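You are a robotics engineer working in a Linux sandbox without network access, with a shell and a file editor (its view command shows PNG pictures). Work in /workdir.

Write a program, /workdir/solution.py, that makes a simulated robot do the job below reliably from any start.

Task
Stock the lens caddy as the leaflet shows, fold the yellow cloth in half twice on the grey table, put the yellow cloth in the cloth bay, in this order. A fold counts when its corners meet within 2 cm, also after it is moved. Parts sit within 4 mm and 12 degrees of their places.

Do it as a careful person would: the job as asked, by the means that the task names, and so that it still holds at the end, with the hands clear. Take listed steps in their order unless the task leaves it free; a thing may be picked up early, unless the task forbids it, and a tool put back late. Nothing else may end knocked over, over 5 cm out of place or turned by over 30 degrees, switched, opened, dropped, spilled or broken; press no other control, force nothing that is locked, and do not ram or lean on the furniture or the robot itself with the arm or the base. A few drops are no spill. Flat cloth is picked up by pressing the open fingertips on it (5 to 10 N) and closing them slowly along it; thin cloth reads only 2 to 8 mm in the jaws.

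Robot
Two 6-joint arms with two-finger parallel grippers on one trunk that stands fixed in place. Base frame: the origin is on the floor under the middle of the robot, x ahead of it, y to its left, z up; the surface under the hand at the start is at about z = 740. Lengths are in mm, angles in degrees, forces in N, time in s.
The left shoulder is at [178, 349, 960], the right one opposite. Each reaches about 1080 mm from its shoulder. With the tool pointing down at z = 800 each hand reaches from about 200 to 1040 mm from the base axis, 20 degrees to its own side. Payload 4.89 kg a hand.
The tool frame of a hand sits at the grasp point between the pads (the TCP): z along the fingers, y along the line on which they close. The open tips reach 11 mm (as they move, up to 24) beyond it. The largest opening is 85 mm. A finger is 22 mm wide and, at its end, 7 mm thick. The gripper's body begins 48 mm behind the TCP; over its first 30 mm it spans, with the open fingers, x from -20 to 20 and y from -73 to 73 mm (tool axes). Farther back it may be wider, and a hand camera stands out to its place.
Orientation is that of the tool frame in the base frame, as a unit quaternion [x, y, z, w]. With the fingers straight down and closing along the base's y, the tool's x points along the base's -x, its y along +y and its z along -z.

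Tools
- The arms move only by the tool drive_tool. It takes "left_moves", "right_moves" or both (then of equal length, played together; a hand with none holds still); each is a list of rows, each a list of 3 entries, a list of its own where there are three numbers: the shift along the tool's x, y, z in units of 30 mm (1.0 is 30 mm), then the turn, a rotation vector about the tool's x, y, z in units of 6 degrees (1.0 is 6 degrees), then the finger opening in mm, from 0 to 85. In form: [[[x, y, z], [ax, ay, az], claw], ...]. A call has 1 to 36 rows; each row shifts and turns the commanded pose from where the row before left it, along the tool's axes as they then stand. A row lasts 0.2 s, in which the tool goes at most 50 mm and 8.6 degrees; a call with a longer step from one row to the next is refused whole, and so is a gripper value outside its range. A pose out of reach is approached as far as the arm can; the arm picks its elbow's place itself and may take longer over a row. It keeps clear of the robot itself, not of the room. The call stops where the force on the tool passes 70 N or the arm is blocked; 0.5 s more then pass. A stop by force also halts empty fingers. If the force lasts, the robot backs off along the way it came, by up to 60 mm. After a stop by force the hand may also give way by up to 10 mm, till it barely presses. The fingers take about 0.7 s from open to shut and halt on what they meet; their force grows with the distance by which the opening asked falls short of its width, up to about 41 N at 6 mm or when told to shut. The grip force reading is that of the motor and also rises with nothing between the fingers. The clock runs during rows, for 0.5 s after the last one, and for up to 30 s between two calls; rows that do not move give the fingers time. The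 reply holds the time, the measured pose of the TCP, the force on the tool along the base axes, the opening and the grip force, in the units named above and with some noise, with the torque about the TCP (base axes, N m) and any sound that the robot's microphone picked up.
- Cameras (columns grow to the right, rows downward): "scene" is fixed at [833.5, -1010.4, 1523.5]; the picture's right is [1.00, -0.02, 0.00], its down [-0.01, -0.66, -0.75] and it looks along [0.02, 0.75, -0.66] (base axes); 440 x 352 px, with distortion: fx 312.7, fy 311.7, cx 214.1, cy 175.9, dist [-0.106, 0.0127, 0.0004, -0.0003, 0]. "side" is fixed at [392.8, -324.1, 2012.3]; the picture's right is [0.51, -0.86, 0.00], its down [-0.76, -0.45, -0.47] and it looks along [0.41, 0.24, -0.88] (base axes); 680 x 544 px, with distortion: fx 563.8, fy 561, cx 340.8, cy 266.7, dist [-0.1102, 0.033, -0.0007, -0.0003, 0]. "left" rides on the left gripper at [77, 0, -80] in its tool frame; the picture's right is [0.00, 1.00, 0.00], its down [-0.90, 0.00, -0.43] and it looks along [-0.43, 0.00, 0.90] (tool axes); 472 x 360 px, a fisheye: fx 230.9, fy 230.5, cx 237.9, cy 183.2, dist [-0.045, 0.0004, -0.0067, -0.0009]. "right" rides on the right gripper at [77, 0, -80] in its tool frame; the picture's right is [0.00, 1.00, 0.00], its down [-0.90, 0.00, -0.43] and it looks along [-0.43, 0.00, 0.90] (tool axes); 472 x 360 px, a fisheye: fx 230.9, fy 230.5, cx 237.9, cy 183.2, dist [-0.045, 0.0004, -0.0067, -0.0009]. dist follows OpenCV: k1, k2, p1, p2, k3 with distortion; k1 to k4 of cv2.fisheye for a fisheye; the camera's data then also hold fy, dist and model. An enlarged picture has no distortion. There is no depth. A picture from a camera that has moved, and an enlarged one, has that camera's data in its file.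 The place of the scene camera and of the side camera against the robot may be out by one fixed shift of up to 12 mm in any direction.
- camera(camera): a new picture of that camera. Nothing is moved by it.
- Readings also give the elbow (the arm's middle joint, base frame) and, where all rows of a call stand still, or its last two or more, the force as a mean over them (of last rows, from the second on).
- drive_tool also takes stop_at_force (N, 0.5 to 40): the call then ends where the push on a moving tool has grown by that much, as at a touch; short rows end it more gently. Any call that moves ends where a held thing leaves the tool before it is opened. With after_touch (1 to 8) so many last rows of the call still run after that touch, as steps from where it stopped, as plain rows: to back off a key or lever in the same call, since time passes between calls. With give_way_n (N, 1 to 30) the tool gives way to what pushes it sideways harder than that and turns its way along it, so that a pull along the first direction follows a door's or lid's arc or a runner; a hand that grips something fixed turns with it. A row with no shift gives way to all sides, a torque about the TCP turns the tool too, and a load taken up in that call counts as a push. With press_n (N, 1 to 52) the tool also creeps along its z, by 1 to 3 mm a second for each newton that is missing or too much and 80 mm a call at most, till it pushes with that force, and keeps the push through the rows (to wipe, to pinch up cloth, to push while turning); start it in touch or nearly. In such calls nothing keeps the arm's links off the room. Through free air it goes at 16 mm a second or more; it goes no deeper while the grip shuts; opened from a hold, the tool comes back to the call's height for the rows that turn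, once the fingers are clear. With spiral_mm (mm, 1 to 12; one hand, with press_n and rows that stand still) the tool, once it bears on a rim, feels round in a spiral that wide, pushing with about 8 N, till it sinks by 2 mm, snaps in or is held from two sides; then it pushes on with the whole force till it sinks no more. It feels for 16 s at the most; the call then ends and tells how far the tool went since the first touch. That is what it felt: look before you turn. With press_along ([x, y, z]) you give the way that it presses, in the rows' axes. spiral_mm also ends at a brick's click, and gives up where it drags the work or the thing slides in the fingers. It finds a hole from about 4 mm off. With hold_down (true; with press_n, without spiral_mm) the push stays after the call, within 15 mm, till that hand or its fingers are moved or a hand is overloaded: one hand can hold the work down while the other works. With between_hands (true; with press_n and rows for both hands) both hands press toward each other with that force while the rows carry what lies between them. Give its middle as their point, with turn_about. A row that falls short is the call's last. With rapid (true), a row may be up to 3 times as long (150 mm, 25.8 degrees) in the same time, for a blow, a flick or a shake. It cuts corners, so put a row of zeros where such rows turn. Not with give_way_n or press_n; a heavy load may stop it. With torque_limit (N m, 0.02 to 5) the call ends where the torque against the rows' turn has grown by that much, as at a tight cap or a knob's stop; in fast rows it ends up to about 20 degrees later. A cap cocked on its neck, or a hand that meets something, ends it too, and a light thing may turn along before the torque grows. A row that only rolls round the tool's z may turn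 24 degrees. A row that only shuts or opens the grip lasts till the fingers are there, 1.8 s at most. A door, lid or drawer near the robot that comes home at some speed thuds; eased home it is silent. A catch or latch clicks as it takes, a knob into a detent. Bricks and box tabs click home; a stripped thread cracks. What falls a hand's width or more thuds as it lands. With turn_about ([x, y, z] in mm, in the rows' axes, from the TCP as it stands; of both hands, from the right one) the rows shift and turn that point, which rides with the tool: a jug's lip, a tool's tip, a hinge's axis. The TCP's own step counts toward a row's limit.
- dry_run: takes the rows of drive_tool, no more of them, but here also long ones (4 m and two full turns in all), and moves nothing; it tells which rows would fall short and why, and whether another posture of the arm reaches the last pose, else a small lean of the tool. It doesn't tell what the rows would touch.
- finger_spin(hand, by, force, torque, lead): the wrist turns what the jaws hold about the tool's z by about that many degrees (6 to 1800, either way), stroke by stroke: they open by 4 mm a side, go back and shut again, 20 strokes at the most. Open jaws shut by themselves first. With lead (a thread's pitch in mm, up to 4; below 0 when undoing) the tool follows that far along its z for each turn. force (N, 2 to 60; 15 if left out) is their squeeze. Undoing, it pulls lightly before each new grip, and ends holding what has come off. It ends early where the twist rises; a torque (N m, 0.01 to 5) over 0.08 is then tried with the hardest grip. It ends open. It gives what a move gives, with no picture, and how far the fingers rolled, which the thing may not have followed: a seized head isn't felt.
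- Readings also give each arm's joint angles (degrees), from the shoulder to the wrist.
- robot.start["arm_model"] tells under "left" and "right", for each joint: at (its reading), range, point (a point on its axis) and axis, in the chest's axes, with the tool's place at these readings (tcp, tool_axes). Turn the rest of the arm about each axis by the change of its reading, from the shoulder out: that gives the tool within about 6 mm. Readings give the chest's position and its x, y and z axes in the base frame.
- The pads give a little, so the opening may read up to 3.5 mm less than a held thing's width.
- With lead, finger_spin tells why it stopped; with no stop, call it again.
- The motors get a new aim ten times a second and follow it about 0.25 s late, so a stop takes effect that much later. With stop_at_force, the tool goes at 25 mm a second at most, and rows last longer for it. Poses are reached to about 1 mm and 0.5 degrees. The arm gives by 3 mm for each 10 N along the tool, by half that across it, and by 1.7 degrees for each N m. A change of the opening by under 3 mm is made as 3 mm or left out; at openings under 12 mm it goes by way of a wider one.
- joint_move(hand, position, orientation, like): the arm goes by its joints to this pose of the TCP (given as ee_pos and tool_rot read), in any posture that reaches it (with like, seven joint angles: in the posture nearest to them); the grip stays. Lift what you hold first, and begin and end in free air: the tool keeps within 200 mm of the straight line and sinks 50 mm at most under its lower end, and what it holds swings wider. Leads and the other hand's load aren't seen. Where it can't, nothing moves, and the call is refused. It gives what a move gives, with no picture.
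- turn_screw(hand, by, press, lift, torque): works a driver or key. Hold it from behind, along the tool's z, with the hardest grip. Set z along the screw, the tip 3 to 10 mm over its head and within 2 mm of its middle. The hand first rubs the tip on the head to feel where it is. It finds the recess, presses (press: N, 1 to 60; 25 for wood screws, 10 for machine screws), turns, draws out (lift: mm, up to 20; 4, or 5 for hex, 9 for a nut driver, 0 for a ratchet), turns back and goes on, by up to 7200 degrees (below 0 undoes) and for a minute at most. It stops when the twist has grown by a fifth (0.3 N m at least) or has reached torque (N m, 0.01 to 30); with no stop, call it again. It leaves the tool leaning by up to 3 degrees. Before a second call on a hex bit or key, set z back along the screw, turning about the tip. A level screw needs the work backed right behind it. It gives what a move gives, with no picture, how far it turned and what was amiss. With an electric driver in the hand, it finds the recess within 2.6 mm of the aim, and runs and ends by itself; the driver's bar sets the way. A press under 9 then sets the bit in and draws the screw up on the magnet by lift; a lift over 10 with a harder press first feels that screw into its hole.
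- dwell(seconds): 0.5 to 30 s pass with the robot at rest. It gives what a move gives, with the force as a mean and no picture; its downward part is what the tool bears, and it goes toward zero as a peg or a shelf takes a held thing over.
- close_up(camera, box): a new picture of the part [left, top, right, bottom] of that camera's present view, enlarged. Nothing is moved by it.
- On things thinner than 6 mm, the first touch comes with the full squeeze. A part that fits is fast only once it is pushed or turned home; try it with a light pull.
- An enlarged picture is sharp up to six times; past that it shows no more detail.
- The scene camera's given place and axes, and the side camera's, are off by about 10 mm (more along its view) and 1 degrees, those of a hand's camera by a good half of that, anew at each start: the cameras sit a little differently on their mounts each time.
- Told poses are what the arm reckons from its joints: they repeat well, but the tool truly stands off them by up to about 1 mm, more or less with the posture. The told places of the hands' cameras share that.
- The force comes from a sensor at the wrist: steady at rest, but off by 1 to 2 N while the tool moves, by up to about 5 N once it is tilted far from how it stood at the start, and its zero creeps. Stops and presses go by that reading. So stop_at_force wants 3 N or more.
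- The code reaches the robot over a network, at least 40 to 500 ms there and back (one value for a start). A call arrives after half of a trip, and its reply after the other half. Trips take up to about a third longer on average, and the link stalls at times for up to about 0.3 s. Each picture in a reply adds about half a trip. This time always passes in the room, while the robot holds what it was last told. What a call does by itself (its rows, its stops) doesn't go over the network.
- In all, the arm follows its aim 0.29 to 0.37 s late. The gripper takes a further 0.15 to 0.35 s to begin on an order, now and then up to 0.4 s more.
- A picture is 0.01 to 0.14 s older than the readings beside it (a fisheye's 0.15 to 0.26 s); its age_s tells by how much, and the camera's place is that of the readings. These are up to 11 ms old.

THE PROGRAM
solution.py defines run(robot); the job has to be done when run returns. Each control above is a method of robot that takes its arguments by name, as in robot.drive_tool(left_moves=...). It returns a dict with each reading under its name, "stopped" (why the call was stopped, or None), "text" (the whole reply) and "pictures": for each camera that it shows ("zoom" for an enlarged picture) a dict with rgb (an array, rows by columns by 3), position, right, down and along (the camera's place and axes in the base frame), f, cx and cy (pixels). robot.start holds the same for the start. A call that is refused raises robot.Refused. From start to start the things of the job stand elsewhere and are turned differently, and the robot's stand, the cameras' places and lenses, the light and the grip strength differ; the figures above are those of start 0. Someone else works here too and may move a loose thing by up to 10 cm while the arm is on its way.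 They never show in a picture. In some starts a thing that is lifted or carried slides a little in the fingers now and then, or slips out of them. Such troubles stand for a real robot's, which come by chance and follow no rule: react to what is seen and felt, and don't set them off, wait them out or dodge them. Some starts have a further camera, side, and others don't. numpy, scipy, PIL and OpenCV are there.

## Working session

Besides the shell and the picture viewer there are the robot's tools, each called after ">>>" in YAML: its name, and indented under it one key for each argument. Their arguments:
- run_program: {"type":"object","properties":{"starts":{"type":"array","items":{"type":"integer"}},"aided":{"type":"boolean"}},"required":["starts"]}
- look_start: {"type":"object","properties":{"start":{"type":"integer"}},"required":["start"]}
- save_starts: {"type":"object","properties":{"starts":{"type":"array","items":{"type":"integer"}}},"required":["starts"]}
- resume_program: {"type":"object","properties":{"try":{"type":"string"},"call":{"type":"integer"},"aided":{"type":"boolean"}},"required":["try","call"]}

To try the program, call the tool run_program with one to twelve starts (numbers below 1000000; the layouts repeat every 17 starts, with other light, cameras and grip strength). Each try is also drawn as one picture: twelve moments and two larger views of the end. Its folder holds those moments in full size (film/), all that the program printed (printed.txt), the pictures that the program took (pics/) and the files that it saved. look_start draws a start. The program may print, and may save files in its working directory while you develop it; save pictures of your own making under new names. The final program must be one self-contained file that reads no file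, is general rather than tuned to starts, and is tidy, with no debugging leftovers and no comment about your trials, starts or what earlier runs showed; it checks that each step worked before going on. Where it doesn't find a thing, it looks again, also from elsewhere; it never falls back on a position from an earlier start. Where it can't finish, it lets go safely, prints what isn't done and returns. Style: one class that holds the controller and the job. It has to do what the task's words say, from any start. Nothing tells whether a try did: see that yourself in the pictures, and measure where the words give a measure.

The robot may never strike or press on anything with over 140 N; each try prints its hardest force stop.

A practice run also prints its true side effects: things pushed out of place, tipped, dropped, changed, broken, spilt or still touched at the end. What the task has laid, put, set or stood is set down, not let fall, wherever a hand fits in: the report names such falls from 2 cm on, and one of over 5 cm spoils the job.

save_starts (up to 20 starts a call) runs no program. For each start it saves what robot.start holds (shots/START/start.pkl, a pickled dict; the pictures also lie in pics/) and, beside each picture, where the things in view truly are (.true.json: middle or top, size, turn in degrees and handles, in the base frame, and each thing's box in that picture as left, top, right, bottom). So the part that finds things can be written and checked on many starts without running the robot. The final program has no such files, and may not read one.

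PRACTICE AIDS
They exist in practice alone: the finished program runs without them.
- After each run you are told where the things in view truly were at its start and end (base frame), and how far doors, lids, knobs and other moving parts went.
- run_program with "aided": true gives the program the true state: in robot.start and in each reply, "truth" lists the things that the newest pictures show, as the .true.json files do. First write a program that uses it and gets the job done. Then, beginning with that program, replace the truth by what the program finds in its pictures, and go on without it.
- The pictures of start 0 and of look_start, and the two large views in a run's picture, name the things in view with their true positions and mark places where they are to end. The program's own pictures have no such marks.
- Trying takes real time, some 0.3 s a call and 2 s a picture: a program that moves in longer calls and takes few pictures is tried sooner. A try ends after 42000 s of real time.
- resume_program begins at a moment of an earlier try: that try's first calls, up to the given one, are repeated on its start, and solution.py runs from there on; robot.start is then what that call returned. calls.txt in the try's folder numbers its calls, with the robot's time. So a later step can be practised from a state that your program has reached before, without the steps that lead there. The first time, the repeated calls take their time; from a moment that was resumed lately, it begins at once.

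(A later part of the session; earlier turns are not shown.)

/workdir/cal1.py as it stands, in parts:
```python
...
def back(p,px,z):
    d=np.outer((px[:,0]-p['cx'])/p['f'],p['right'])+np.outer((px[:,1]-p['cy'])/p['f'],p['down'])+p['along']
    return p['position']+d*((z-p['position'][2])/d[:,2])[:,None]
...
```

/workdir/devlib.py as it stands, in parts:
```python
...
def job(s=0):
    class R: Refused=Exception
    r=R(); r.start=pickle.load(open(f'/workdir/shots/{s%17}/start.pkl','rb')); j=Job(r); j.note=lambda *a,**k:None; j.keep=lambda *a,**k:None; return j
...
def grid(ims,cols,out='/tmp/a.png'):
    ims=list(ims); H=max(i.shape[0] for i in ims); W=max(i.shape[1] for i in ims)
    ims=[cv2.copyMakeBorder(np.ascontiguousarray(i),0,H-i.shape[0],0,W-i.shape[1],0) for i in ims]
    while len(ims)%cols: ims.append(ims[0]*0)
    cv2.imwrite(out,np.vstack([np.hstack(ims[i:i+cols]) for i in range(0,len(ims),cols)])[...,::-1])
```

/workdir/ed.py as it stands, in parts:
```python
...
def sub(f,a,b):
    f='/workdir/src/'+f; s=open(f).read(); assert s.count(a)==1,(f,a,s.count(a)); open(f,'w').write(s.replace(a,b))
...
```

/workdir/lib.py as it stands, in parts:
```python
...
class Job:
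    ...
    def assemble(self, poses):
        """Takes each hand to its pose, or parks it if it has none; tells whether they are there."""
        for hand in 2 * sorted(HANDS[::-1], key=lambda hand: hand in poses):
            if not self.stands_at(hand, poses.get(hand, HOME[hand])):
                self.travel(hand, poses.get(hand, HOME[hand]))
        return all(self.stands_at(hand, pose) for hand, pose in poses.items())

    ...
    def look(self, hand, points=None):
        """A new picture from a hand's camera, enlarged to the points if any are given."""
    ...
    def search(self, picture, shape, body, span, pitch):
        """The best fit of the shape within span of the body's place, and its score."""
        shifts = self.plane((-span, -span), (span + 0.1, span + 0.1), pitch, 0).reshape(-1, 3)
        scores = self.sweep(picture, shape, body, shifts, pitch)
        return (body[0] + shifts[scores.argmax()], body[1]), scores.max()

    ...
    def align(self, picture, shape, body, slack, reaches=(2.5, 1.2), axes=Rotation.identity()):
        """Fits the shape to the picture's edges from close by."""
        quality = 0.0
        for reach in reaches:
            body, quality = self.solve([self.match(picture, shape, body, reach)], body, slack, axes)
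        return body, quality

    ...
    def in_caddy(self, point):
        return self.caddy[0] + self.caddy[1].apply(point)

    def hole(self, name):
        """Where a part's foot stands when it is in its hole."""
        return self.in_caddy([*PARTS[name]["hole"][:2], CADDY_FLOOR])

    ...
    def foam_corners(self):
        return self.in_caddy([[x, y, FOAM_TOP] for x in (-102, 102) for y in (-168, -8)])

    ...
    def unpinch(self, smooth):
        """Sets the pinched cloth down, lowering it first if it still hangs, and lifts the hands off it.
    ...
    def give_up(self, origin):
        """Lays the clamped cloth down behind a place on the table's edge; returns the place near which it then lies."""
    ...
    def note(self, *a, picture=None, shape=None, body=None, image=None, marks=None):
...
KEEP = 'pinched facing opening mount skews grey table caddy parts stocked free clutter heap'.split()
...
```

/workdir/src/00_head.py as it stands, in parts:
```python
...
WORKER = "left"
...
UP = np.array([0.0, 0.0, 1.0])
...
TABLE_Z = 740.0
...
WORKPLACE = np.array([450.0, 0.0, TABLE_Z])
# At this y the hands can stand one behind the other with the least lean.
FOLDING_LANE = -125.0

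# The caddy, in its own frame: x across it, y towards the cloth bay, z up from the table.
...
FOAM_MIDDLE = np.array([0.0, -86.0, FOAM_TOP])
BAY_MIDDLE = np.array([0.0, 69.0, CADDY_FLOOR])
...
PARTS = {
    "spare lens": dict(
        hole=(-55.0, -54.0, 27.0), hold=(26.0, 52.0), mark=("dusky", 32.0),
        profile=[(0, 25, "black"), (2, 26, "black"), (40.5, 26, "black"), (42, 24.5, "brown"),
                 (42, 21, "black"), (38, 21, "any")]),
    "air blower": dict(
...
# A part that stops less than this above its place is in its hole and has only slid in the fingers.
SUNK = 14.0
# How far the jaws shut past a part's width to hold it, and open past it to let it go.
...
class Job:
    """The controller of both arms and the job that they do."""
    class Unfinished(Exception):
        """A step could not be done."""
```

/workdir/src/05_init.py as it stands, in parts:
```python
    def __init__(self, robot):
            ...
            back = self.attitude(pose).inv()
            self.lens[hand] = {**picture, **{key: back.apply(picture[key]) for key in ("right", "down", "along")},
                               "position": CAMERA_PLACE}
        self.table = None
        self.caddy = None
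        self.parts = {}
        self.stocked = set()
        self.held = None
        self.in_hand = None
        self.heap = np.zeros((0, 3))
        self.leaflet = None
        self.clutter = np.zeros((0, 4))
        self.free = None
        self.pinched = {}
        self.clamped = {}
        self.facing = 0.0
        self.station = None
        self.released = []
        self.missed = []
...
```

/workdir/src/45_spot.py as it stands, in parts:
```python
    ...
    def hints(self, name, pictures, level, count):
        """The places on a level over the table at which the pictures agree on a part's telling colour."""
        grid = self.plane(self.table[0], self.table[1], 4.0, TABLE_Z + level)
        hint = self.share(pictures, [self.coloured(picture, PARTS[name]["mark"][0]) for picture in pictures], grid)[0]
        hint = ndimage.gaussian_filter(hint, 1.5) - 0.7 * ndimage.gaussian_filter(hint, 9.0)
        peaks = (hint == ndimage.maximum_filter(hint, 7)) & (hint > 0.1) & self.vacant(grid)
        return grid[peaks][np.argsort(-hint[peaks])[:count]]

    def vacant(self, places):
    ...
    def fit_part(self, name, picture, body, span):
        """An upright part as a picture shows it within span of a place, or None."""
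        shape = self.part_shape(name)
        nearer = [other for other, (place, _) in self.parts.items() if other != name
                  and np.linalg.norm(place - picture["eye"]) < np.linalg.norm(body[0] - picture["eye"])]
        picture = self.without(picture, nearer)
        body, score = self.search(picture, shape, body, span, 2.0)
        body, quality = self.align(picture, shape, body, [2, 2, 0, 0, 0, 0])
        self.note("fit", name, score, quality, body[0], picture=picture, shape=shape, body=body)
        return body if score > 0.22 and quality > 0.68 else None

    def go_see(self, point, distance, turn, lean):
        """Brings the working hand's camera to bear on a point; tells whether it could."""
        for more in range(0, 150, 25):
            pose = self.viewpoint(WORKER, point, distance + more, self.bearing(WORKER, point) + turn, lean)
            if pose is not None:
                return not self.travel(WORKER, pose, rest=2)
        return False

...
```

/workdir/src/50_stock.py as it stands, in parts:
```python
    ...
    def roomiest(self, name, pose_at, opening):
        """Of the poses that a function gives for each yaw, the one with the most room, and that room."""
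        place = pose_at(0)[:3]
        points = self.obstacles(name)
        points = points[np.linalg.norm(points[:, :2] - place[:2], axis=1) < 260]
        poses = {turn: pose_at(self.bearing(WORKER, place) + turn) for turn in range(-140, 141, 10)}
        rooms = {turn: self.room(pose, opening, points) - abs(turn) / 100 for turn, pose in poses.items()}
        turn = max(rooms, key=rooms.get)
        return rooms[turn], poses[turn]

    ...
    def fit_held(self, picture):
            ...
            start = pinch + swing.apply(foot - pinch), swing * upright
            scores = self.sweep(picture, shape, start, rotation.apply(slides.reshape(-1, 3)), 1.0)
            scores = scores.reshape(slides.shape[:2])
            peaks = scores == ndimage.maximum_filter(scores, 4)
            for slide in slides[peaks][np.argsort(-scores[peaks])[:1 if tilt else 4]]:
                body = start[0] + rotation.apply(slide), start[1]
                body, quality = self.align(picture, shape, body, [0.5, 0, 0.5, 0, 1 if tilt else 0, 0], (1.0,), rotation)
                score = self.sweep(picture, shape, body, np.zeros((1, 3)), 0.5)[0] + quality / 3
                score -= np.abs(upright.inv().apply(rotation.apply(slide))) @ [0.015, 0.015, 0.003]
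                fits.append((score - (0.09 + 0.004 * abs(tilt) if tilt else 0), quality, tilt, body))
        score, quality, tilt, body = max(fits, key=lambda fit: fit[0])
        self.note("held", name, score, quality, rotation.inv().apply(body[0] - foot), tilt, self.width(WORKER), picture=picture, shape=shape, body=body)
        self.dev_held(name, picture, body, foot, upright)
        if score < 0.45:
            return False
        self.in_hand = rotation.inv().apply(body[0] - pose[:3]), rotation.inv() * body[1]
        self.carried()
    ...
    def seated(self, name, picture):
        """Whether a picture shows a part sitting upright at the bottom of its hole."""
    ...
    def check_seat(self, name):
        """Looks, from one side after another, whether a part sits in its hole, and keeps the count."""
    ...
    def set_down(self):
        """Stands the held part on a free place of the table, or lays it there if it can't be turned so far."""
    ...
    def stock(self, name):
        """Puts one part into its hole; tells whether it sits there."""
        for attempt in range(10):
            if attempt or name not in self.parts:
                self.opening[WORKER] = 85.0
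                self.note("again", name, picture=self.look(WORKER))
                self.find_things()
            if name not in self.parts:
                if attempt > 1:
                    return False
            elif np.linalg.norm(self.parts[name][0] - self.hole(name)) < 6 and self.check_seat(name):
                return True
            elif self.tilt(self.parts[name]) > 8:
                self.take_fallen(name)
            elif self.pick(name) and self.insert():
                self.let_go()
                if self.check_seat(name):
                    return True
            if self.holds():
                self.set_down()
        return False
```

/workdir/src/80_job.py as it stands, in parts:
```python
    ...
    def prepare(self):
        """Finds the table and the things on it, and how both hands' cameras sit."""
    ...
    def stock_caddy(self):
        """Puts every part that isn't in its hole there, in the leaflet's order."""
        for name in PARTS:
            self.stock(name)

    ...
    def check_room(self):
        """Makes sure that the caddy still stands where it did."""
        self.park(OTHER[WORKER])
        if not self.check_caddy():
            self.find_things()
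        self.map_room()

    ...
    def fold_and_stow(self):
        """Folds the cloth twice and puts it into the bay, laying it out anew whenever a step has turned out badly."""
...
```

```bash
cd /workdir && cat src/75_fold.py src/80_job.py src/dev.py build.sh ed.py
```

```text
    # ------------------------------------------------- folding it and stowing it

    def plan_fold(self, lane, width):
        """The cost of folding a cloth of this width at this y, and the rotation in which each hand clamps it."""
        span = width - 2 * INSET
        cost, poses = self.easiest({hand: self.clamp_options(hand, lane + SIDE[hand] * span / 2, [SIDE[hand]]) for hand in HANDS})
        if poses is None:
            return cost, None
        flats = {hand: self.attitude(pose) for hand, pose in poses.items()}
        farthest = self.stations(FOLD_DRAW, np.array([self.table[0][0], lane, TABLE_Z]))[-1]
        return cost + self.face_stance(flats, *farthest, span)[0] / 2, flats

    def free_corners(self, guesses):
        """The corners of the cloth's part that lies on the table, each from its hand's camera and near its guess.

        Returns them and by how many mm they miss being square corners at those places.
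        """
        corners, misses = [], []
        for hand, guess in zip(HANDS, guesses):
            grid = np.r_[guess, TABLE_Z + 2] + self.plane((-60, -90), (60, 45), 1.0, 0) * [1, SIDE[hand], 1]
            picture = self.look(hand, grid[::20, ::20])
            mask = self.cloth_mask(picture, self.project(picture, grid), 300)
            self.keep("free", dict(p=picture, guess=guess, t=self.truth("yellow cloth")))
            if mask is None:
                return guesses, np.inf
            points, ways = grid[mask, :2], np.diag([-1, SIDE[hand]])
            reach = points @ ways.sum(0)
            corners.append(points[reach >= reach.max() - 2].mean(0))
            misses.append(self.bluntness(points, corners[-1], ways))
            self.note("free", picture=picture, marks=np.r_[corners[-1], TABLE_Z + 2])
        shifts = corners - guesses
        self.dev_free(corners, misses, shifts)
        return np.array(corners), max(*misses, abs(shifts[0, 1] - shifts[1, 1]), shifts[:, 0].max() - 2)

    def fold(self, cloth, side):
        """Folds the cloth, whose near side stands out over the table's edge, in half.

        It is lifted by that side's corners and its other half is drawn in over the edge, which smooths it.
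        If that half's corners lie well, the held ones are laid back on them. Returns the place near which it then lies.
        """
        origin, width = np.array([self.table[0][0], side[:, 1].mean(), TABLE_Z]), np.ptp(side[:, 1])
        cost, flats = self.plan_fold(origin[1], width)
        self.note("fold", cost, side - [origin[0], 0], *[self.pose_of(hand, origin, flat)[3:] for hand, flat in (flats or {}).items()])
        if flats is None or not self.clamp(cloth, flats, {hand: origin[1] + SIDE[hand] * (width / 2 - INSET) for hand in HANDS}):
            return cloth["middle"]
        tabs = np.c_[origin[0] - 3 - side[:, 0], [0, 0]]
        free = np.c_[np.full(2, origin[0] + TRAILING), side[:, 1]] + tabs
        folded = (self.carry(*self.stations(FOLD_HANG, origin), step=20.0, rest=5) and not self.dev_peek("hang")
                  and self.carry(*self.stations(FOLD_DRAW, origin), step=18.0, rest=3))
        for way, step, most in ((FOLD_BACK, 12.0, 13 + 8 * self.slack()), (FOLD_DOWN, 5.0, 30)):
            if folded:
                self.dev_peek("look")
                free, miss = self.free_corners(free)
                meeting = np.r_[(free + tabs).mean(0), TABLE_Z + 3 * self.folds]
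                heading = self.heading((free + tabs)[0] - (free + tabs)[1]) - 90
                folded = miss < most and self.carry(*self.stations(way, meeting, heading), step=step, rest=3)
        self.dev_peek("placed")
        self.open_heading = self.open_heading if self.folds else 180.0
        self.folds = (self.folds + 1) * folded
        if not folded:
            return self.give_up(origin)
        self.unclamp(32)
        return self.station[:3] + [50, 0, 0]

    def give_up(self, origin):
        """Lays the clamped cloth down behind a place on the table's edge; returns the place near which it then lies."""
        self.misfolds += 1
        self.note("GIVE UP", *[self.width(hand) for hand in self.clamped])
        for station in self.stations(LAY_OUT if len(self.clamped) > 1 and self.holds_cloth() else SET_DOWN, origin):
            self.carry(station, step=15.0)
        self.unclamp(0)
        return origin + [140, 0, 0]

    def misfit(self, cloth):
        """How far the cloth's outline is from that of a neatly folded one. Up to 1 it will do."""
        seen = 2 * np.linalg.norm(self.rectangle(cloth)[1:], axis=1)
        gaps = (seen.prod() - cloth["area"] * CLOTH ** 2) / seen.sum()
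        self.note("misfit", seen, gaps, cloth["area"], np.percentile(cloth["height"][cloth["depth"] > 4], [5, 50, 95, 99]))
        sides, leeway = ([128, 253], [9, 16]) if self.folds == 1 else ([128, 132], [11, 13])
        return max(*(np.abs(seen - sides) / leeway), gaps / 9)

    def plan_stow(self, lane, aside):
        """The cost, the hand's rotation in the clamp and the stations of stowing the cloth, held this far aside of its middle."""
        best = np.inf, None, None
        for cost, pose, _ in islice(self.allowed(WORKER, self.clamp_options(WORKER, lane + aside, (1, -1)), (0,)), 12):
            flats = {WORKER: self.attitude(pose)}
            for way in self.caddy[1].apply(AROUND[[0, 1, 3]]):
                middle = self.in_caddy(BAY_MIDDLE * [1, 1, 0]) + aside * np.cross(UP, way)
                stations = self.stations(OVER_WALL, middle, self.wrap(self.heading(way), -30))
                total = cost + 3 * self.face_stance(flats, *stations[-1], 0)[0]
                if total < best[0]:
                    total += sum(self.face_stance(flats, *station, 0)[0] for station in stations[:3:2]) / 2
                    best = min(best, (total, flats, stations), key=lambda plan: plan[0])
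        return best

    def stow(self, cloth, side):
        """Takes the folded cloth by its open side, which stands out over the table's edge, and lays it into the bay.

        Returns the place near which it then lies.
        """
        self.check_room()
        origin = np.array([self.table[0][0], side[:, 1].mean(), TABLE_Z])
        aside = self.dev_aside * np.sin(np.radians(self.open_heading))
        cost, flats, stations = self.plan_stow(origin[1], aside)
        self.note("stow", cost, aside, side - [origin[0], 0], flats and self.pose_of(WORKER, origin, flats[WORKER])[3:], stations and stations[-1])
        if flats is None or not self.clamp(cloth, flats, {WORKER: origin[1] + aside}):
            return cloth["middle"]
        if not (self.carry(*self.stations(STOW_LIFT, origin + [0, aside, 0]), step=15.0, rest=3) and not self.dev_peek("hang")
                and self.carry(*stations[:2], step=20.0, rest=3)):
            return self.give_up(origin)
        self.dev_peek("wall")
        self.carry(*stations[2:], step=10.0, rest=2)
        self.dev_peek("placed")
        self.unclamp(14)
        return self.in_caddy(BAY_MIDDLE)

    def in_bay(self, cloth):
        """Whether the cloth lies on the bay's floor, within its walls."""
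        outline = np.c_[cloth["outline"], np.full(len(cloth["outline"]), TABLE_Z)]
        local = self.caddy[1].inv().apply(outline - self.caddy[0]) - BAY_MIDDLE
        self.note("in bay", local[:, :2].min(0), local[:, :2].max(0))
        return (np.abs(local[:, :2]) < BAY_HALF + 2).all()

    # ----------------------------------------------------------------- the job

    def prepare(self):
        """Finds the table and the things on it, and how both hands' cameras sit."""
        self.find_table()
        self.find_things()
        for _ in range(2):
            self.park(WORKER)
            if self.calibrate(OTHER[WORKER]):
                break
            self.park(OTHER[WORKER])
            self.find_things()
        self.park(OTHER[WORKER])

    def stock_caddy(self):
        """Puts every part that isn't in its hole there, in the leaflet's order."""
        for name in PARTS:
            self.stock(name)

    def survey_room(self):
        """Brings the map of the table up to date; returns the place near which the cloth lies, or None."""
        pictures = self.overview("right")
        self.leaflet = self.spot_leaflet(pictures)
        self.map_room()
        points = self.spot_cloth(pictures)
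        return np.median(points, 0) if len(points) else None

    def check_room(self):
        """Makes sure that the caddy still stands where it did."""
        self.park(OTHER[WORKER])
        if not self.check_caddy():
            self.find_things()
        self.map_room()

    def slack(self):
        """By what share the demands on the cloth are eased, as the steps that are left run out."""
        return np.interp(len(self.steps), [MOST_STEPS / 2, MOST_STEPS], [0, 0.6])

    def side_to_take(self, cloth):
        """The side by which the cloth can be folded or stowed as it lies now; None if it has to be laid out anew."""
        sides = self.sides(cloth)
        if self.folds:
            fit = self.misfit(cloth) < 1 + self.slack() and not self.stowed
            return next((side for side in sides if fit and np.linalg.norm(side[0] - side[1]) < 0.75 * CLOTH), None)
        offered = self.steps[-1:] == [self.offer]
        flaws = np.array([self.flaw(cloth, side) for side in sides]) * [0.7 if offered else 1, 1.2, 1.2, 1.2]
        fit = flaws.min() < 1 + self.slack() and cloth["area"] > 0.72 and self.misfolds < 2
        return sides[0 if flaws[0] < 1 else flaws.argmin()] if fit else None

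    def next_step(self, cloth):
        """The step that the cloth is ready for, and the side that it concerns."""
        side = self.side_to_take(cloth)
        if side is not None:
            ready = (np.abs(self.table[0][0] - side[:, 0] - TAB) < 7).all()
            step = self.offer if not ready else self.stow if self.folds == 2 else self.fold
            if self.steps[-3:] != [step] * 3:
                return step, side
        return (self.shake_out,)

    def fold_and_stow(self):
        """Folds the cloth twice and puts it into the bay, laying it out anew whenever a step has turned out badly."""
        self.find_edge()
        near = self.survey_room()
        while len(self.steps) < MOST_STEPS and not self.dev_late():
            cloth = self.find_cloth(near)
            self.pairs("folds %d" % self.folds)
            self.stowed = self.ground(cloth["middle"]) > TABLE_Z
            if self.stowed and self.folds == 2 and self.in_bay(cloth) and self.misfit(cloth) < 1.5 + self.slack():
                return
            step, *side = self.next_step(cloth)
            self.steps.append(step)
            self.note("STEP", step.__name__, len(self.steps), cloth["area"])
            self.dev_step(step)
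            near = step(cloth, *side)
        raise self.Unfinished("the cloth could not be folded neatly")

    # DEV ONLY
    logf = None
    count = 0
    def note(self, *a, picture=None, shape=None, body=None, image=None, marks=None):
        import time
        if Job.logf is None:
            Job.logf = open("log.txt", "w"); Job.t0 = time.time()
        def f(x):
            if isinstance(x, (float, np.floating)): return "%.2f" % x
            if isinstance(x, np.ndarray): return str(np.round(x.astype(float), 1).tolist()).replace(" ", "")
            return str(x)
        tag = ""
        if picture is not None or image is not None:
            Job.count += 1; tag = "n%03d" % Job.count
            im = image if image is not None else picture["rgb"].copy()
            im = np.ascontiguousarray(im)
            if shape is not None and body is not None:
                pts, _, _ = shape(picture, body)
                for u in self.project(picture, body[0] + body[1].apply(pts)):
                    if np.abs(u).max() < 5000: cv2.circle(im, (int(u[0] * 16), int(u[1] * 16)), 10, (255, 0, 255), -1, cv2.LINE_AA, 4)
            if marks is not None:
                for u in self.project(picture, np.asarray(marks, float).reshape(-1, 3)):
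                    if np.abs(u).max() < 5000: cv2.circle(im, (int(u[0]), int(u[1])), 3, (255, 0, 0), 1)
            cv2.imwrite(tag + "_" + str(a[0]).replace(" ", "_")[:20] + ".jpg", im[..., ::-1], [1, 92])
        print("%5.0f %6.1f c%d" % (time.time() - Job.t0, self.now["time_s"], getattr(self.robot, "calls", 0)), tag, *map(f, a), file=Job.logf, flush=True)
    def keep(self, name, data):
        import pickle
        def slim(x):
            if isinstance(x, dict): return {k: slim(v) for k, v in x.items() if k not in ("tone", "hsv", "open") and not isinstance(k, tuple)}
            if isinstance(x, (list, tuple)): return [slim(v) for v in x]
            return x
        Job.count += 1
        pickle.dump(slim(data), open("k%03d_%s.pkl" % (Job.count, name), "wb"))
    def truth(self, name):
        return getattr(self.robot, "seen", {}).get(name)


class Counted:
    def __init__(s, r):
        s.r, s.calls, s.start, s.Refused, s.seen = r, 0, r.start, r.Refused, {}
        s.take(r.start)
    def take(s, out):
        for t in out.get("truth") or []: s.seen[t["name"]] = t
    def __getattr__(s, k):
        def call(**kw):
            s.calls += 1; out = getattr(s.r, k)(**kw); s.take(out); return out
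        return call



def _cl(s, tag=''):
    c = s.truth('yellow cloth')
    if not c: return None
    q = np.array(c['own_corners'])
    s.note('CL', tag, q.astype(int).tolist(), c['top_z'], c['lies_open'], 'sides', np.linalg.norm(q - np.roll(q, 1, 0), axis=1).round(), 'diag', np.linalg.norm(q[:2] - q[2:], axis=1).round())
    return q
def _shot(s, tag, centre, size=420, cams=('scene', 'side')):
    for cam in cams:
        c = s.robot.start['pictures'].get(cam)
        if c is None: continue
        c = s.mounted(c, np.zeros(6)); u = s.project(c, np.array(centre, float)); k = size / 2 * c['f'] / np.linalg.norm(centre - c['eye'])
        H, W = c['rgb'].shape[:2]
        try: r = s.robot.close_up(camera=cam, box=[int(max(0, u[0] - k)), int(max(0, u[1] - k)), int(min(W, u[0] + k)), int(min(H, u[1] + k))])
        except s.robot.Refused: continue
        s.note(tag + '_' + cam, image=r['pictures']['zoom']['rgb'])
def _hang(s): s.cl('hang'); s.note('widths', s.width('left'), s.width('right')); return True
Job.cl, Job.shot, Job.dev_hang, Job.dev_laid = _cl, _shot, _hang, lambda s: s.cl('laid')
def _setup(s):
    tb = s.truth('grey table'); tc = np.array(tb.get('top', tb.get('centre')))[:2]
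    s.table = np.array([tc - [242, 585], tc + [242, 585]]); cd = s.truth('lens caddy')
    s.caddy = np.r_[cd['centre'][:2], TABLE_Z], s.turn(cd['yaw'])
    s.parts = {n: (np.r_[s.truth(n)['centre'][:2], TABLE_Z], Rotation.identity()) for n in PARTS if s.truth(n)}
    s.leaflet = np.r_[tc + [47, -370], TABLE_Z]; s.map_room()
Job.dev_setup = _setup
def _tq(s): return np.array(s.truth('yellow cloth')['own_corners'], float)
def _shake(s, way, amp, n, rows=1):
    out = {}
    for h in s.pinched:
        d = s.attitude(s.pose(h)).inv().apply(np.array(way, float) * amp) / 30
        row = lambda k: [(k * d / rows).tolist(), [0, 0, 0], 0.0]
        out[h] = [row(.5)] * rows + ([row(-1)] * rows + [row(1)] * rows) * n + [row(-.5)] * rows + [row(0)] * 6
    s.drive(out, rapid=True)
def _flip(s):
    s.facing += 180; s.pinched = {h: (-side, tw - 180, p) for h, (side, tw, p) in s.pinched.items()}
def _view(s, tag):
    c = s.see_cloth(np.array(s.truth('yellow cloth')['centre'])); return c, s.cl('STATE ' + tag)
Job.tq, Job.dev_shake, Job.dev_flip, Job.view = _tq, _shake, _flip, _view
KEEP = 'pinched facing opening mount skews grey table caddy parts stocked free clutter heap'.split()
def _save(s, **more):
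    s.now = s.robot.dwell(seconds=0.5)
    import pickle
    pickle.dump({**{k: getattr(s, k) for k in KEEP}, **more}, open('state_%.1f.pkl' % s.now['time_s'], 'wb')); s.note('SAVED')
def _load(s):
    import pickle, glob
    fs = sorted(f for dt in (0, -.1, -.2, -.3, -.4, -.5, -.6, -.7, -.8, -.9, -1.0) for f in glob.glob('/workdir/runs/*_start%d/state_%.1f.pkl' % (s.S, s.robot.t0 + dt)))
    if not fs: return False
    for k, v in pickle.load(open(fs[-1], 'rb')).items(): setattr(s, k, v)
    s.note('LOADED', fs[-1]); return True
Job.save, Job.load = _save, _load
def _free(s, corners):
    q = s.cl('look'); s.note('free corners', *corners, 'err', *[(q[np.linalg.norm(q[:, :2] - c, axis=1).argmin()] - np.r_[c, 740]) for c in corners])
Job.dev_free = _free
Job.dev_tag = ''
def _trust(s, corner):
    return int(np.linalg.norm(s.tq()[:, :2] - corner['place'], axis=1).min()) if s.truth('yellow cloth') else -1
Job.dev_trust = _trust
def _pairs(s, tag):
    if not s.truth('yellow cloth'): return
    q = s.tq(); d = np.linalg.norm(q[:, None] - q, axis=-1)
    s.note('PAIRS', tag, 'ab %d cd %d | ad %d bc %d | ac %d bd %d' % (d[0, 1], d[2, 3], d[0, 3], d[1, 2], d[0, 2], d[1, 3]))
Job.pairs = _pairs
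Job.dev_scoop, Job.dev_lever, Job.dev_limit = 55.0, 50.0, 1e9
Job.dev_late = lambda s: s.now['time_s'] > s.dev_limit
Job.dev_splay, Job.dev_iron, Job.dev_grip, Job.dev_step = 0.25, 3.0, (32.0, 10, 1), lambda s, step: step
def _held(s, name, picture, body, foot, upright):
    t = s.truth(name)
    if not t: return
    mid = s.height(name) / 2 * UP
    s.note('HELD', name, 'true-prior', np.array(t['centre']) - foot - upright.apply(mid), 'true-fit', np.array(t['centre']) - body[0] - body[1].apply(mid), 'tilt true', t.get('tilt'), 'prior', s.tilt((foot, upright)), 'fit', s.tilt(body))
Job.dev_held = _held
Job.dev_press, Job.dev_speed, Job.dev_leans, Job.dev_aside, Job.dev_shots = 4, 8.0, (40, 35, 30), 15.0, ()
def _peek(s, tag):
    if tag in s.dev_shots or 'all' in s.dev_shots:
        for h in HANDS:
            if np.abs(s.pose(h) - HOME[h]).max() > 50:
                p = s.look(h); s.note(tag + '_' + h, image=p['rgb']); mid = s.tips(h)
        s.shot(tag, mid + [40, 0, 0], 380, ('scene',))
    s.cl(tag); s.pairs(tag)
Job.dev_peek = _peek
def _side(s, side, flaws):
    if s.truth('yellow cloth'): s.note('SIDE', side, np.array(flaws), 'true', np.linalg.norm(s.tq()[None, :, :2] - side[:, None], axis=-1).min(1))
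def _free(s, corners, misses, shifts):
    if not s.truth('yellow cloth'): return s.note('free corners', s.folds, 'blunt', np.array(misses), 'shifts', shifts)
    q = s.tq(); s.note('free corners', s.folds, 'blunt', np.array(misses), 'shifts', shifts, 'err', *[(q[np.argsort(np.linalg.norm(q[:, :2] - c, axis=1))[:1 + s.folds]] - np.r_[c, 740]) for c in corners])
Job.dev_side, Job.dev_free = _side, _free
#!/bin/bash
# dev build: ./build.sh main.py
cd /workdir; cat src/[0-9]*.py src/dev.py > lib.py; cat lib.py $1 > solution.py; python3 -m py_compile solution.py && date
import re
def sub(f,a,b):
    f='/workdir/src/'+f; s=open(f).read(); assert s.count(a)==1,(f,a,s.count(a)); open(f,'w').write(s.replace(a,b))
def cut(name):
    """remove a method from whichever file has it; returns (file, position)"""
    import glob
    for f in glob.glob('/workdir/src/[0-9]*.py'):
        s=open(f).read(); m=re.search(r'(    @staticmethod\n)?    def '+name+r'\(.*?\n\n(?=    (def |@|# -)|\Z)',s,re.S)
        if m: open(f,'w').write(s[:m.start()]+s[m.end():]); return f,m.start()
    raise KeyError(name)
def put(name,text):
    f,i=cut(name); s=open(f).read(); open(f,'w').write(s[:i]+text.strip('\n')+'\n\n'+s[i:])
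```

```bash
cd /workdir && cat > /tmp/e.py <<'EOF'
from ed import *
sub('50_stock.py','@ [0.015, 0.015, 0.003]','@ [0.035, 0.035, 0.003]')
sub('00_head.py','SUNK = 14.0','SUNK = 9.0')
sub('00_head.py','''# At this y the hands can stand one behind the other with the least lean.
FOLDING_LANE = -125.0
''','')
sub('45_spot.py','''        body, score = self.search(picture, shape, body, span, 2.0)
        body, quality = self.align(picture, shape, body, [2, 2, 0, 0, 0, 0])
        self.note("fit", name, score, quality, body[0], picture=picture, shape=shape, body=body)
        return body if score > 0.22 and quality > 0.68 else None
''','''        for reach in (span, 2):
            found, score = self.search(picture, shape, body, reach, 2.0)
            found, quality = self.align(picture, shape, found, [2, 2, 0, 0, 0, 0])
            self.note("fit", name, reach, score, quality, found[0], picture=picture, shape=shape, body=found)
            if score > 0.22 and quality > 0.68:
                return found
        return None
''')
sub('45_spot.py','''        return grid[peaks][np.argsort(-hint[peaks])[:count]]
''','''        on_cloth = np.linalg.norm(grid[peaks][:, None, :2] - self.heap[:, :2], axis=-1).min(1, initial=99) < 9
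        return grid[peaks][np.argsort(0.3 * on_cloth - hint[peaks])[:count]]
''')
sub('50_stock.py','- abs(turn) / 100 for turn','- abs(turn - self.slant) / 100 for turn')
sub('50_stock.py','''        for attempt in range(10):
            if attempt or''','''        for attempt in range(10):
            self.slant = self.chance.uniform(-60, 60) * (attempt > 1)
            if attempt or''')
sub('05_init.py','''        self.in_hand = None
''','''        self.in_hand = None
        self.slant = 0.0
''')
sub('80_job.py','''    def stock_caddy(self):
        """Puts every part that isn't in its hole there, in the leaflet's order."""
        for name in PARTS:
            self.stock(name)
''','''    def stock_caddy(self):
        """Puts every part into its hole, in the leaflet's order, and makes sure that they have all stayed there."""
        for name in PARTS:
            self.stock(name)
        self.check_stock()
        for name in PARTS:
            if name not in self.stocked:
                self.parts.pop(name, None)
                self.stock(name)

    def check_stock(self):
        """Looks again at every part that was put into its hole."""
        self.check_room()
        doubtful = [name for name in PARTS if name in self.stocked]
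        for turn in (0, 90):
            if doubtful and self.go_see(self.in_caddy(FOAM_MIDDLE) + 20 * UP, 290, turn, 0):
                picture = self.look(WORKER, self.foam_corners()[:, None] + [0 * UP, 80 * UP])
                doubtful = [name for name in doubtful if not self.seated(name, picture)]
        self.note("doubtful", doubtful)
        for name in doubtful:
            self.check_seat(name)
''')
sub('80_job.py','''        raise self.Unfinished("the cloth could not be folded neatly")
''','''        raise self.Unfinished("the cloth could not be folded neatly")

    def clear_hands(self):
        """Sets down whatever the hands still hold, and draws them back."""
        if self.held:
            self.set_down()
        if self.pinched:
            self.unpinch(False)
        if self.clamped:
            self.give_up(np.array([self.table[0][0], self.station[1], TABLE_Z]))
        self.assemble({})

    def undone(self):
        """What is missing from the job."""
        missing = [f"the {name} is not in its hole" for name in PARTS if name not in self.stocked]
        missing += ["the cloth is not folded twice"] * (self.folds < 2)
        return missing + ["the cloth is not in its bay"] * (not self.stowed)

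    def do(self):
        """Does the job as far as it can be done, and tells what is left."""
        for steps in ((self.prepare, self.stock_caddy, self.fold_and_stow, self.check_stock), (self.clear_hands,)):
            try:
                for step in steps:
                    step()
            except (self.Unfinished, self.robot.Refused) as trouble:
                print("Stopped:", trouble)
                self.note("UNFINISHED", trouble)
        print("Not done: " + "; ".join(self.undone()) if self.undone() else "The job is done.")
''')
EOF
python3 /tmp/e.py && cat > e20.py <<'EOF'
def main(s):
    import time
    t0 = time.time(); rng = np.random.default_rng(s.S)
    Job.dev_late = lambda s: time.time() - t0 > 5000
    Job.dev_splay = 0.15; Job.dev_aside = (15., 30.)[s.S % 2]
    def step(s, step):
        Job.dev_shots = ('risen', 'shut', 'hang', 'placed', 'drawn', 'wall') if s.folds else ()
        s.steps = s.steps[-8:]
        if step.__name__ in ('fold', 'stow'): s.save()
    Job.dev_step = step
    KEEP.extend('folds open_heading leaflet'.split())
    s.prepare(); s.stock_caddy(); s.note('STOCKED', len(s.stocked), s.now['time_s'])
    for _ in range(5):
        try: s.fold_and_stow(); s.note('DONE'); s.pairs('DONE'); s.shot('done', s.in_caddy(BAY_MIDDLE), 300); s.check_stock(); break
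        except Job.Unfinished as e: s.note('UNFINISHED', e)
        except Exception:
            import traceback; s.note('CRASH', traceback.format_exc())
            if s.pinched: s.unpinch(False)
            if s.clamped: break
        if s.dev_late(): break
    s.clear_hands()
    s.note('END', s.undone())
EOF
./b.sh e20.py; cat mock2.py | head -80; cat mock.py | head -60
```

```text
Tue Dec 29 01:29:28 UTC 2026
from mock import *
for n in map(int,sys.argv[2:]):
    j=mjob(n,sys.argv[1]=='v',sys.argv[1]!='u'); j.robot.loud=sys.argv[1]=='l'; t=time.time(); out=[]; j.dev_peek=lambda *a:None; j.check_room=lambda:None; j.dev_side=lambda *a:None
    j.table[0][0]-=4.7; e=j.table[0][0]
    def rep(tag): out.append('%s w%s'%(tag,np.array(j.robot.worst).astype(int))); j.robot.worst=[99,99,99]
    def ft(f): return [j.pose_of(h,np.array([e,0,0]),r)[3:].round().astype(int).tolist() for h,r in f.items()]
    rect=lambda x0,x1,y,w:np.array([[x0,y+w/2],[x0,y-w/2],[x1,y-w/2],[x1,y+w/2]])
    car=j.carry
    def carry(*a,**k):
        ok=car(*a,**k)
        if not ok: out.append('FAIL%s'%(np.r_[a[-1]]-[e,0,740,0,0]).astype(int))
        return ok
    j.carry=carry
    q=rect(e+25,e+275,-260,250); y=j.offer(synth(j,q),q[:2])[1]; rep('offer %d'%y)
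    j.free_corners=lambda g:(g,99)
    q=rect(e-18,e+232,y,250); j.fold(synth(j,q),q[:2]); rep('giveup')
    q=rect(e+35,e+285,y,250); y=j.offer(synth(j,q),q[[3,2]])[1]; rep('turn %d'%y)
    j.free_corners=lambda g:(g,0)
    q=rect(e-18,e+232,y,250); c,f=j.plan_fold(y,250); j.fold(synth(j,q),q[:2]); rep('fold%d c%d %s'%(j.folds,c,ft(f)[0]))
    q=rect(e+35,e+160,y,250); y=j.offer(synth(j,q),q[[0,3]])[1]; rep('offer %d'%y)
    q=rect(e-18,e+232,y,125); c,f=j.plan_fold(y,125); j.fold(synth(j,q),q[:2]); rep('fold%d c%d %s'%(j.folds,c,ft(f)[0]))
    q=rect(e+35,e+160,y,125); y=j.offer(synth(j,q),q[:2])[1]; rep('offer %d'%y)
    q=rect(e-18,e+107,y,125); c,f,st=j.plan_stow(y,-15); j.stow(synth(j,q),q[:2]); rep('stow c%d %s h%d'%(min(c,999),f and ft(f),st[0][1] if st else 999))
    print(n,j.table[0].astype(int),'cpu %d sim %d'%(time.time()-t,j.now['time_s']),*out,sep='|',flush=True)
from devlib import *
import json, time
class Mock:
    Refused=Exception
    def __init__(s,n):
        s.start=dict(pickle.load(open(f'/workdir/shots/{n%17}/start.pkl','rb'))); T={}
        for f in glob.glob(f'/workdir/shots/{n%17}/pics/*.true.json'):
            t=json.load(open(f)); t=t if isinstance(t,list) else t.get('things',t)
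            for x in t: T[x['name']]=x
        s.seen=T; s.now=dict(s.start); s.calls=0; s.job=None; s.worst=[99,99,99]
    def drive_tool(s,**k):
        s.calls+=1; now=dict(s.now,stopped=None,text='')
        n=len(k.get('left_moves') or k['right_moves']); assert 1<=n<=36
        for i in range(n):
            for h in HANDS:
                if h+'_moves' in k:
                    assert len(k[h+'_moves'])==n
                    d,a,g=k[h+'_moves'][i]; assert np.linalg.norm(d)*30<=50*(1+2*k.get('rapid',0)) and np.linalg.norm(a)*6<=8.6,(d,a)
                    R=Rotation.from_quat(now[h+'_tool_rot']); now[h+'_ee_pos']=now[h+'_ee_pos']+R.apply(np.array(d)*30.); now[h+'_tool_rot']=(R*Rotation.from_rotvec(np.array(a)*6.,degrees=True)).as_quat(); now[h+'_gripper_width']=max(g,1.5)
            j=s.job; P={h:j.pose_of(h,now[h+'_ee_pos'],Rotation.from_quat(now[h+'_tool_rot'])) for h in HANDS}; B={h:j.limbs(h,P[h]) for h in HANDS}
            s.worst=np.minimum(s.worst,[j.apart(*B.values()),min(j.apart(b,j.clutter) for b in B.values()),min(j.spare_reach(h,P[h]) for h in HANDS)])
            if getattr(s,'loud',0) and (j.apart(*B.values())<12 or min(j.apart(b,j.clutter) for b in B.values())<-4 or min(j.spare_reach(h,P[h]) for h in HANDS)<-20):
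                import traceback; print('  BAD',[f.name for f in traceback.extract_stack()[1:-3]],i,'/',n,int(j.apart(*B.values())),[int(j.apart(b,j.clutter)) for b in B.values()],[int(j.spare_reach(h,P[h])) for h in HANDS],*[p.round().astype(int) for p in P.values()])
            now['time_s']+=.2
            if k.get('stop_at_force')==3.5 and np.linalg.norm(now['left_ee_pos']-now['right_ee_pos'])>225: now['stopped']='force'; break
        now['time_s']+=.8; s.now=now; return now
def mjob(n,verbose=False,stocked=True):
    r=Mock(n); j=Job(r); r.job=j
    j.note=(lambda *a,**k:print(*[np.round(x,1) if isinstance(x,(float,np.ndarray)) else x for x in a])) if verbose else (lambda *a,**k:None); j.keep=lambda *a,**k:None
    if stocked:
        cd=r.seen['lens caddy']
        for nm,p in PARTS.items(): r.seen[nm]=dict(centre=np.array(cd['centre'])+j.turn(cd['yaw']).apply([*p['hole'][:2],0]))
    j.dev_setup(); j.unshifted=lambda *a:True; j.dev_hang=lambda:True; j.cl=lambda *a:None; j.dev_trust=lambda c:1.0; j.park('left'); j.park('right'); r.worst=[99,99,99]
    return j
def synth(j,poly):
    poly=np.array(poly,float)[:,:2]; mid=np.r_[poly.mean(0),742.]; g=j.plane(mid-280,mid+280,1.,742)
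    m=np.zeros(g.shape[:2],np.uint8); cv2.fillPoly(m,[np.round(poly-g[0,0,:2])[:,::-1].astype(np.int32)],1); m=m>0
    o=np.concatenate([np.linspace(a,b,int(np.linalg.norm(a-b)),endpoint=False) for a,b in zip(poly,np.roll(poly,-1,0))])
    return dict(origin=g[0,0,:2],depth=ndimage.distance_transform_edt(m)-ndimage.distance_transform_edt(~m),rough=0.*m,height=0.*m,grid=g,outline=o,middle=g[m].mean(0),area=m.sum()/62500,whole=True)

def spy(j):
    u=j.unpinch
    def f(*a): j.last=(j.hold(),j.facing); return u(*a)
    j.unpinch=f
def laid(j,pts):
    (m,sp),h=j.last; return m[:2]+j.turn(h).apply(np.c_[pts,np.zeros(len(pts))])[:,:2]
if __name__=='__main__':
  for n in map(int,sys.argv[2:]):
    j=mjob(n,sys.argv[1]=='v',sys.argv[1]!='u'); spy(j); j.robot.loud=sys.argv[1]=='l'; t=time.time(); out=[]
    def rep(tag): (m,sp),h=j.last; out.append('%s %s h%d w%s'%(tag,m[:2].astype(int),h,np.array(j.robot.worst).astype(int))); j.robot.worst=[99,99,99]
    c=np.array(j.robot.seen['yellow cloth']['centre'])[:2]
    j.shake_out(synth(j,c+[[0,-120],[35,-80],[35,40],[0,110],[-35,40],[-35,-80]])); rep('a')
    j.shake_out(synth(j,laid(j,[[15,125],[-235,125],[-235,-125],[-100,-125],[15,-60]]))); rep('b')
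    cl=synth(j,laid(j,[[15,125],[-235,125],[-235,-125],[15,-125]])); assert j.flaw(cl)<4
    for k in range(4):
        cs=j.quadrangle(cl); cost,poses,h=j.plan_hold(cl,[cs[k-1],cs[k]]); out.append('e%d:%d'%(h,min(cost,999)))
    j.shake_out(synth(j,laid(j,[[0,125],[-235,125],[-235,-125],[-20,-125],[0,-105]]))); rep('edge')
    cl=synth(j,laid(j,[[15,135],[-235,125],[-235,-125],[15,-115]]))
    j.true_up(cl); rep('iron')
    j.fold_across(cl); rep('f%d'%j.folds); cl=synth(j,laid(j,[[10,125],[-115,125],[-115,-125],[10,-125]]))
```

```bash
cd /workdir && python3 mock2.py q 0 8 2>&1 | tail -3
```

```text
0|[ 602 -640]|cpu 6 sim 258|offer -260 w[99 99 99]|giveup w[95  7  0]|turn -260 w[99 99 99]|fold1 c0 [-90, 0, 42] w[99 83  0]|offer -259 w[99 89 99]|fold2 c8 [-97, 7, 42] w[43 99  0]|offer -259 w[52 99 99]|stow c17 [[96, 8, -38]] h-106 w[32  4  0]
8|[ 452 -640]|cpu 6 sim 288|offer -120 w[99 99 99]|giveup w[57  7  0]|turn -119 w[61 82 99]|fold1 c4 [-90, 0, 42] w[57 99  0]|offer -119 w[58 99 42]|fold2 c16 [-96, 8, 38] w[43 99  5]|offer -120 w[51 99 36]|stow c10 [[90, 0, -38]] h-112 w[99  2 27]
```

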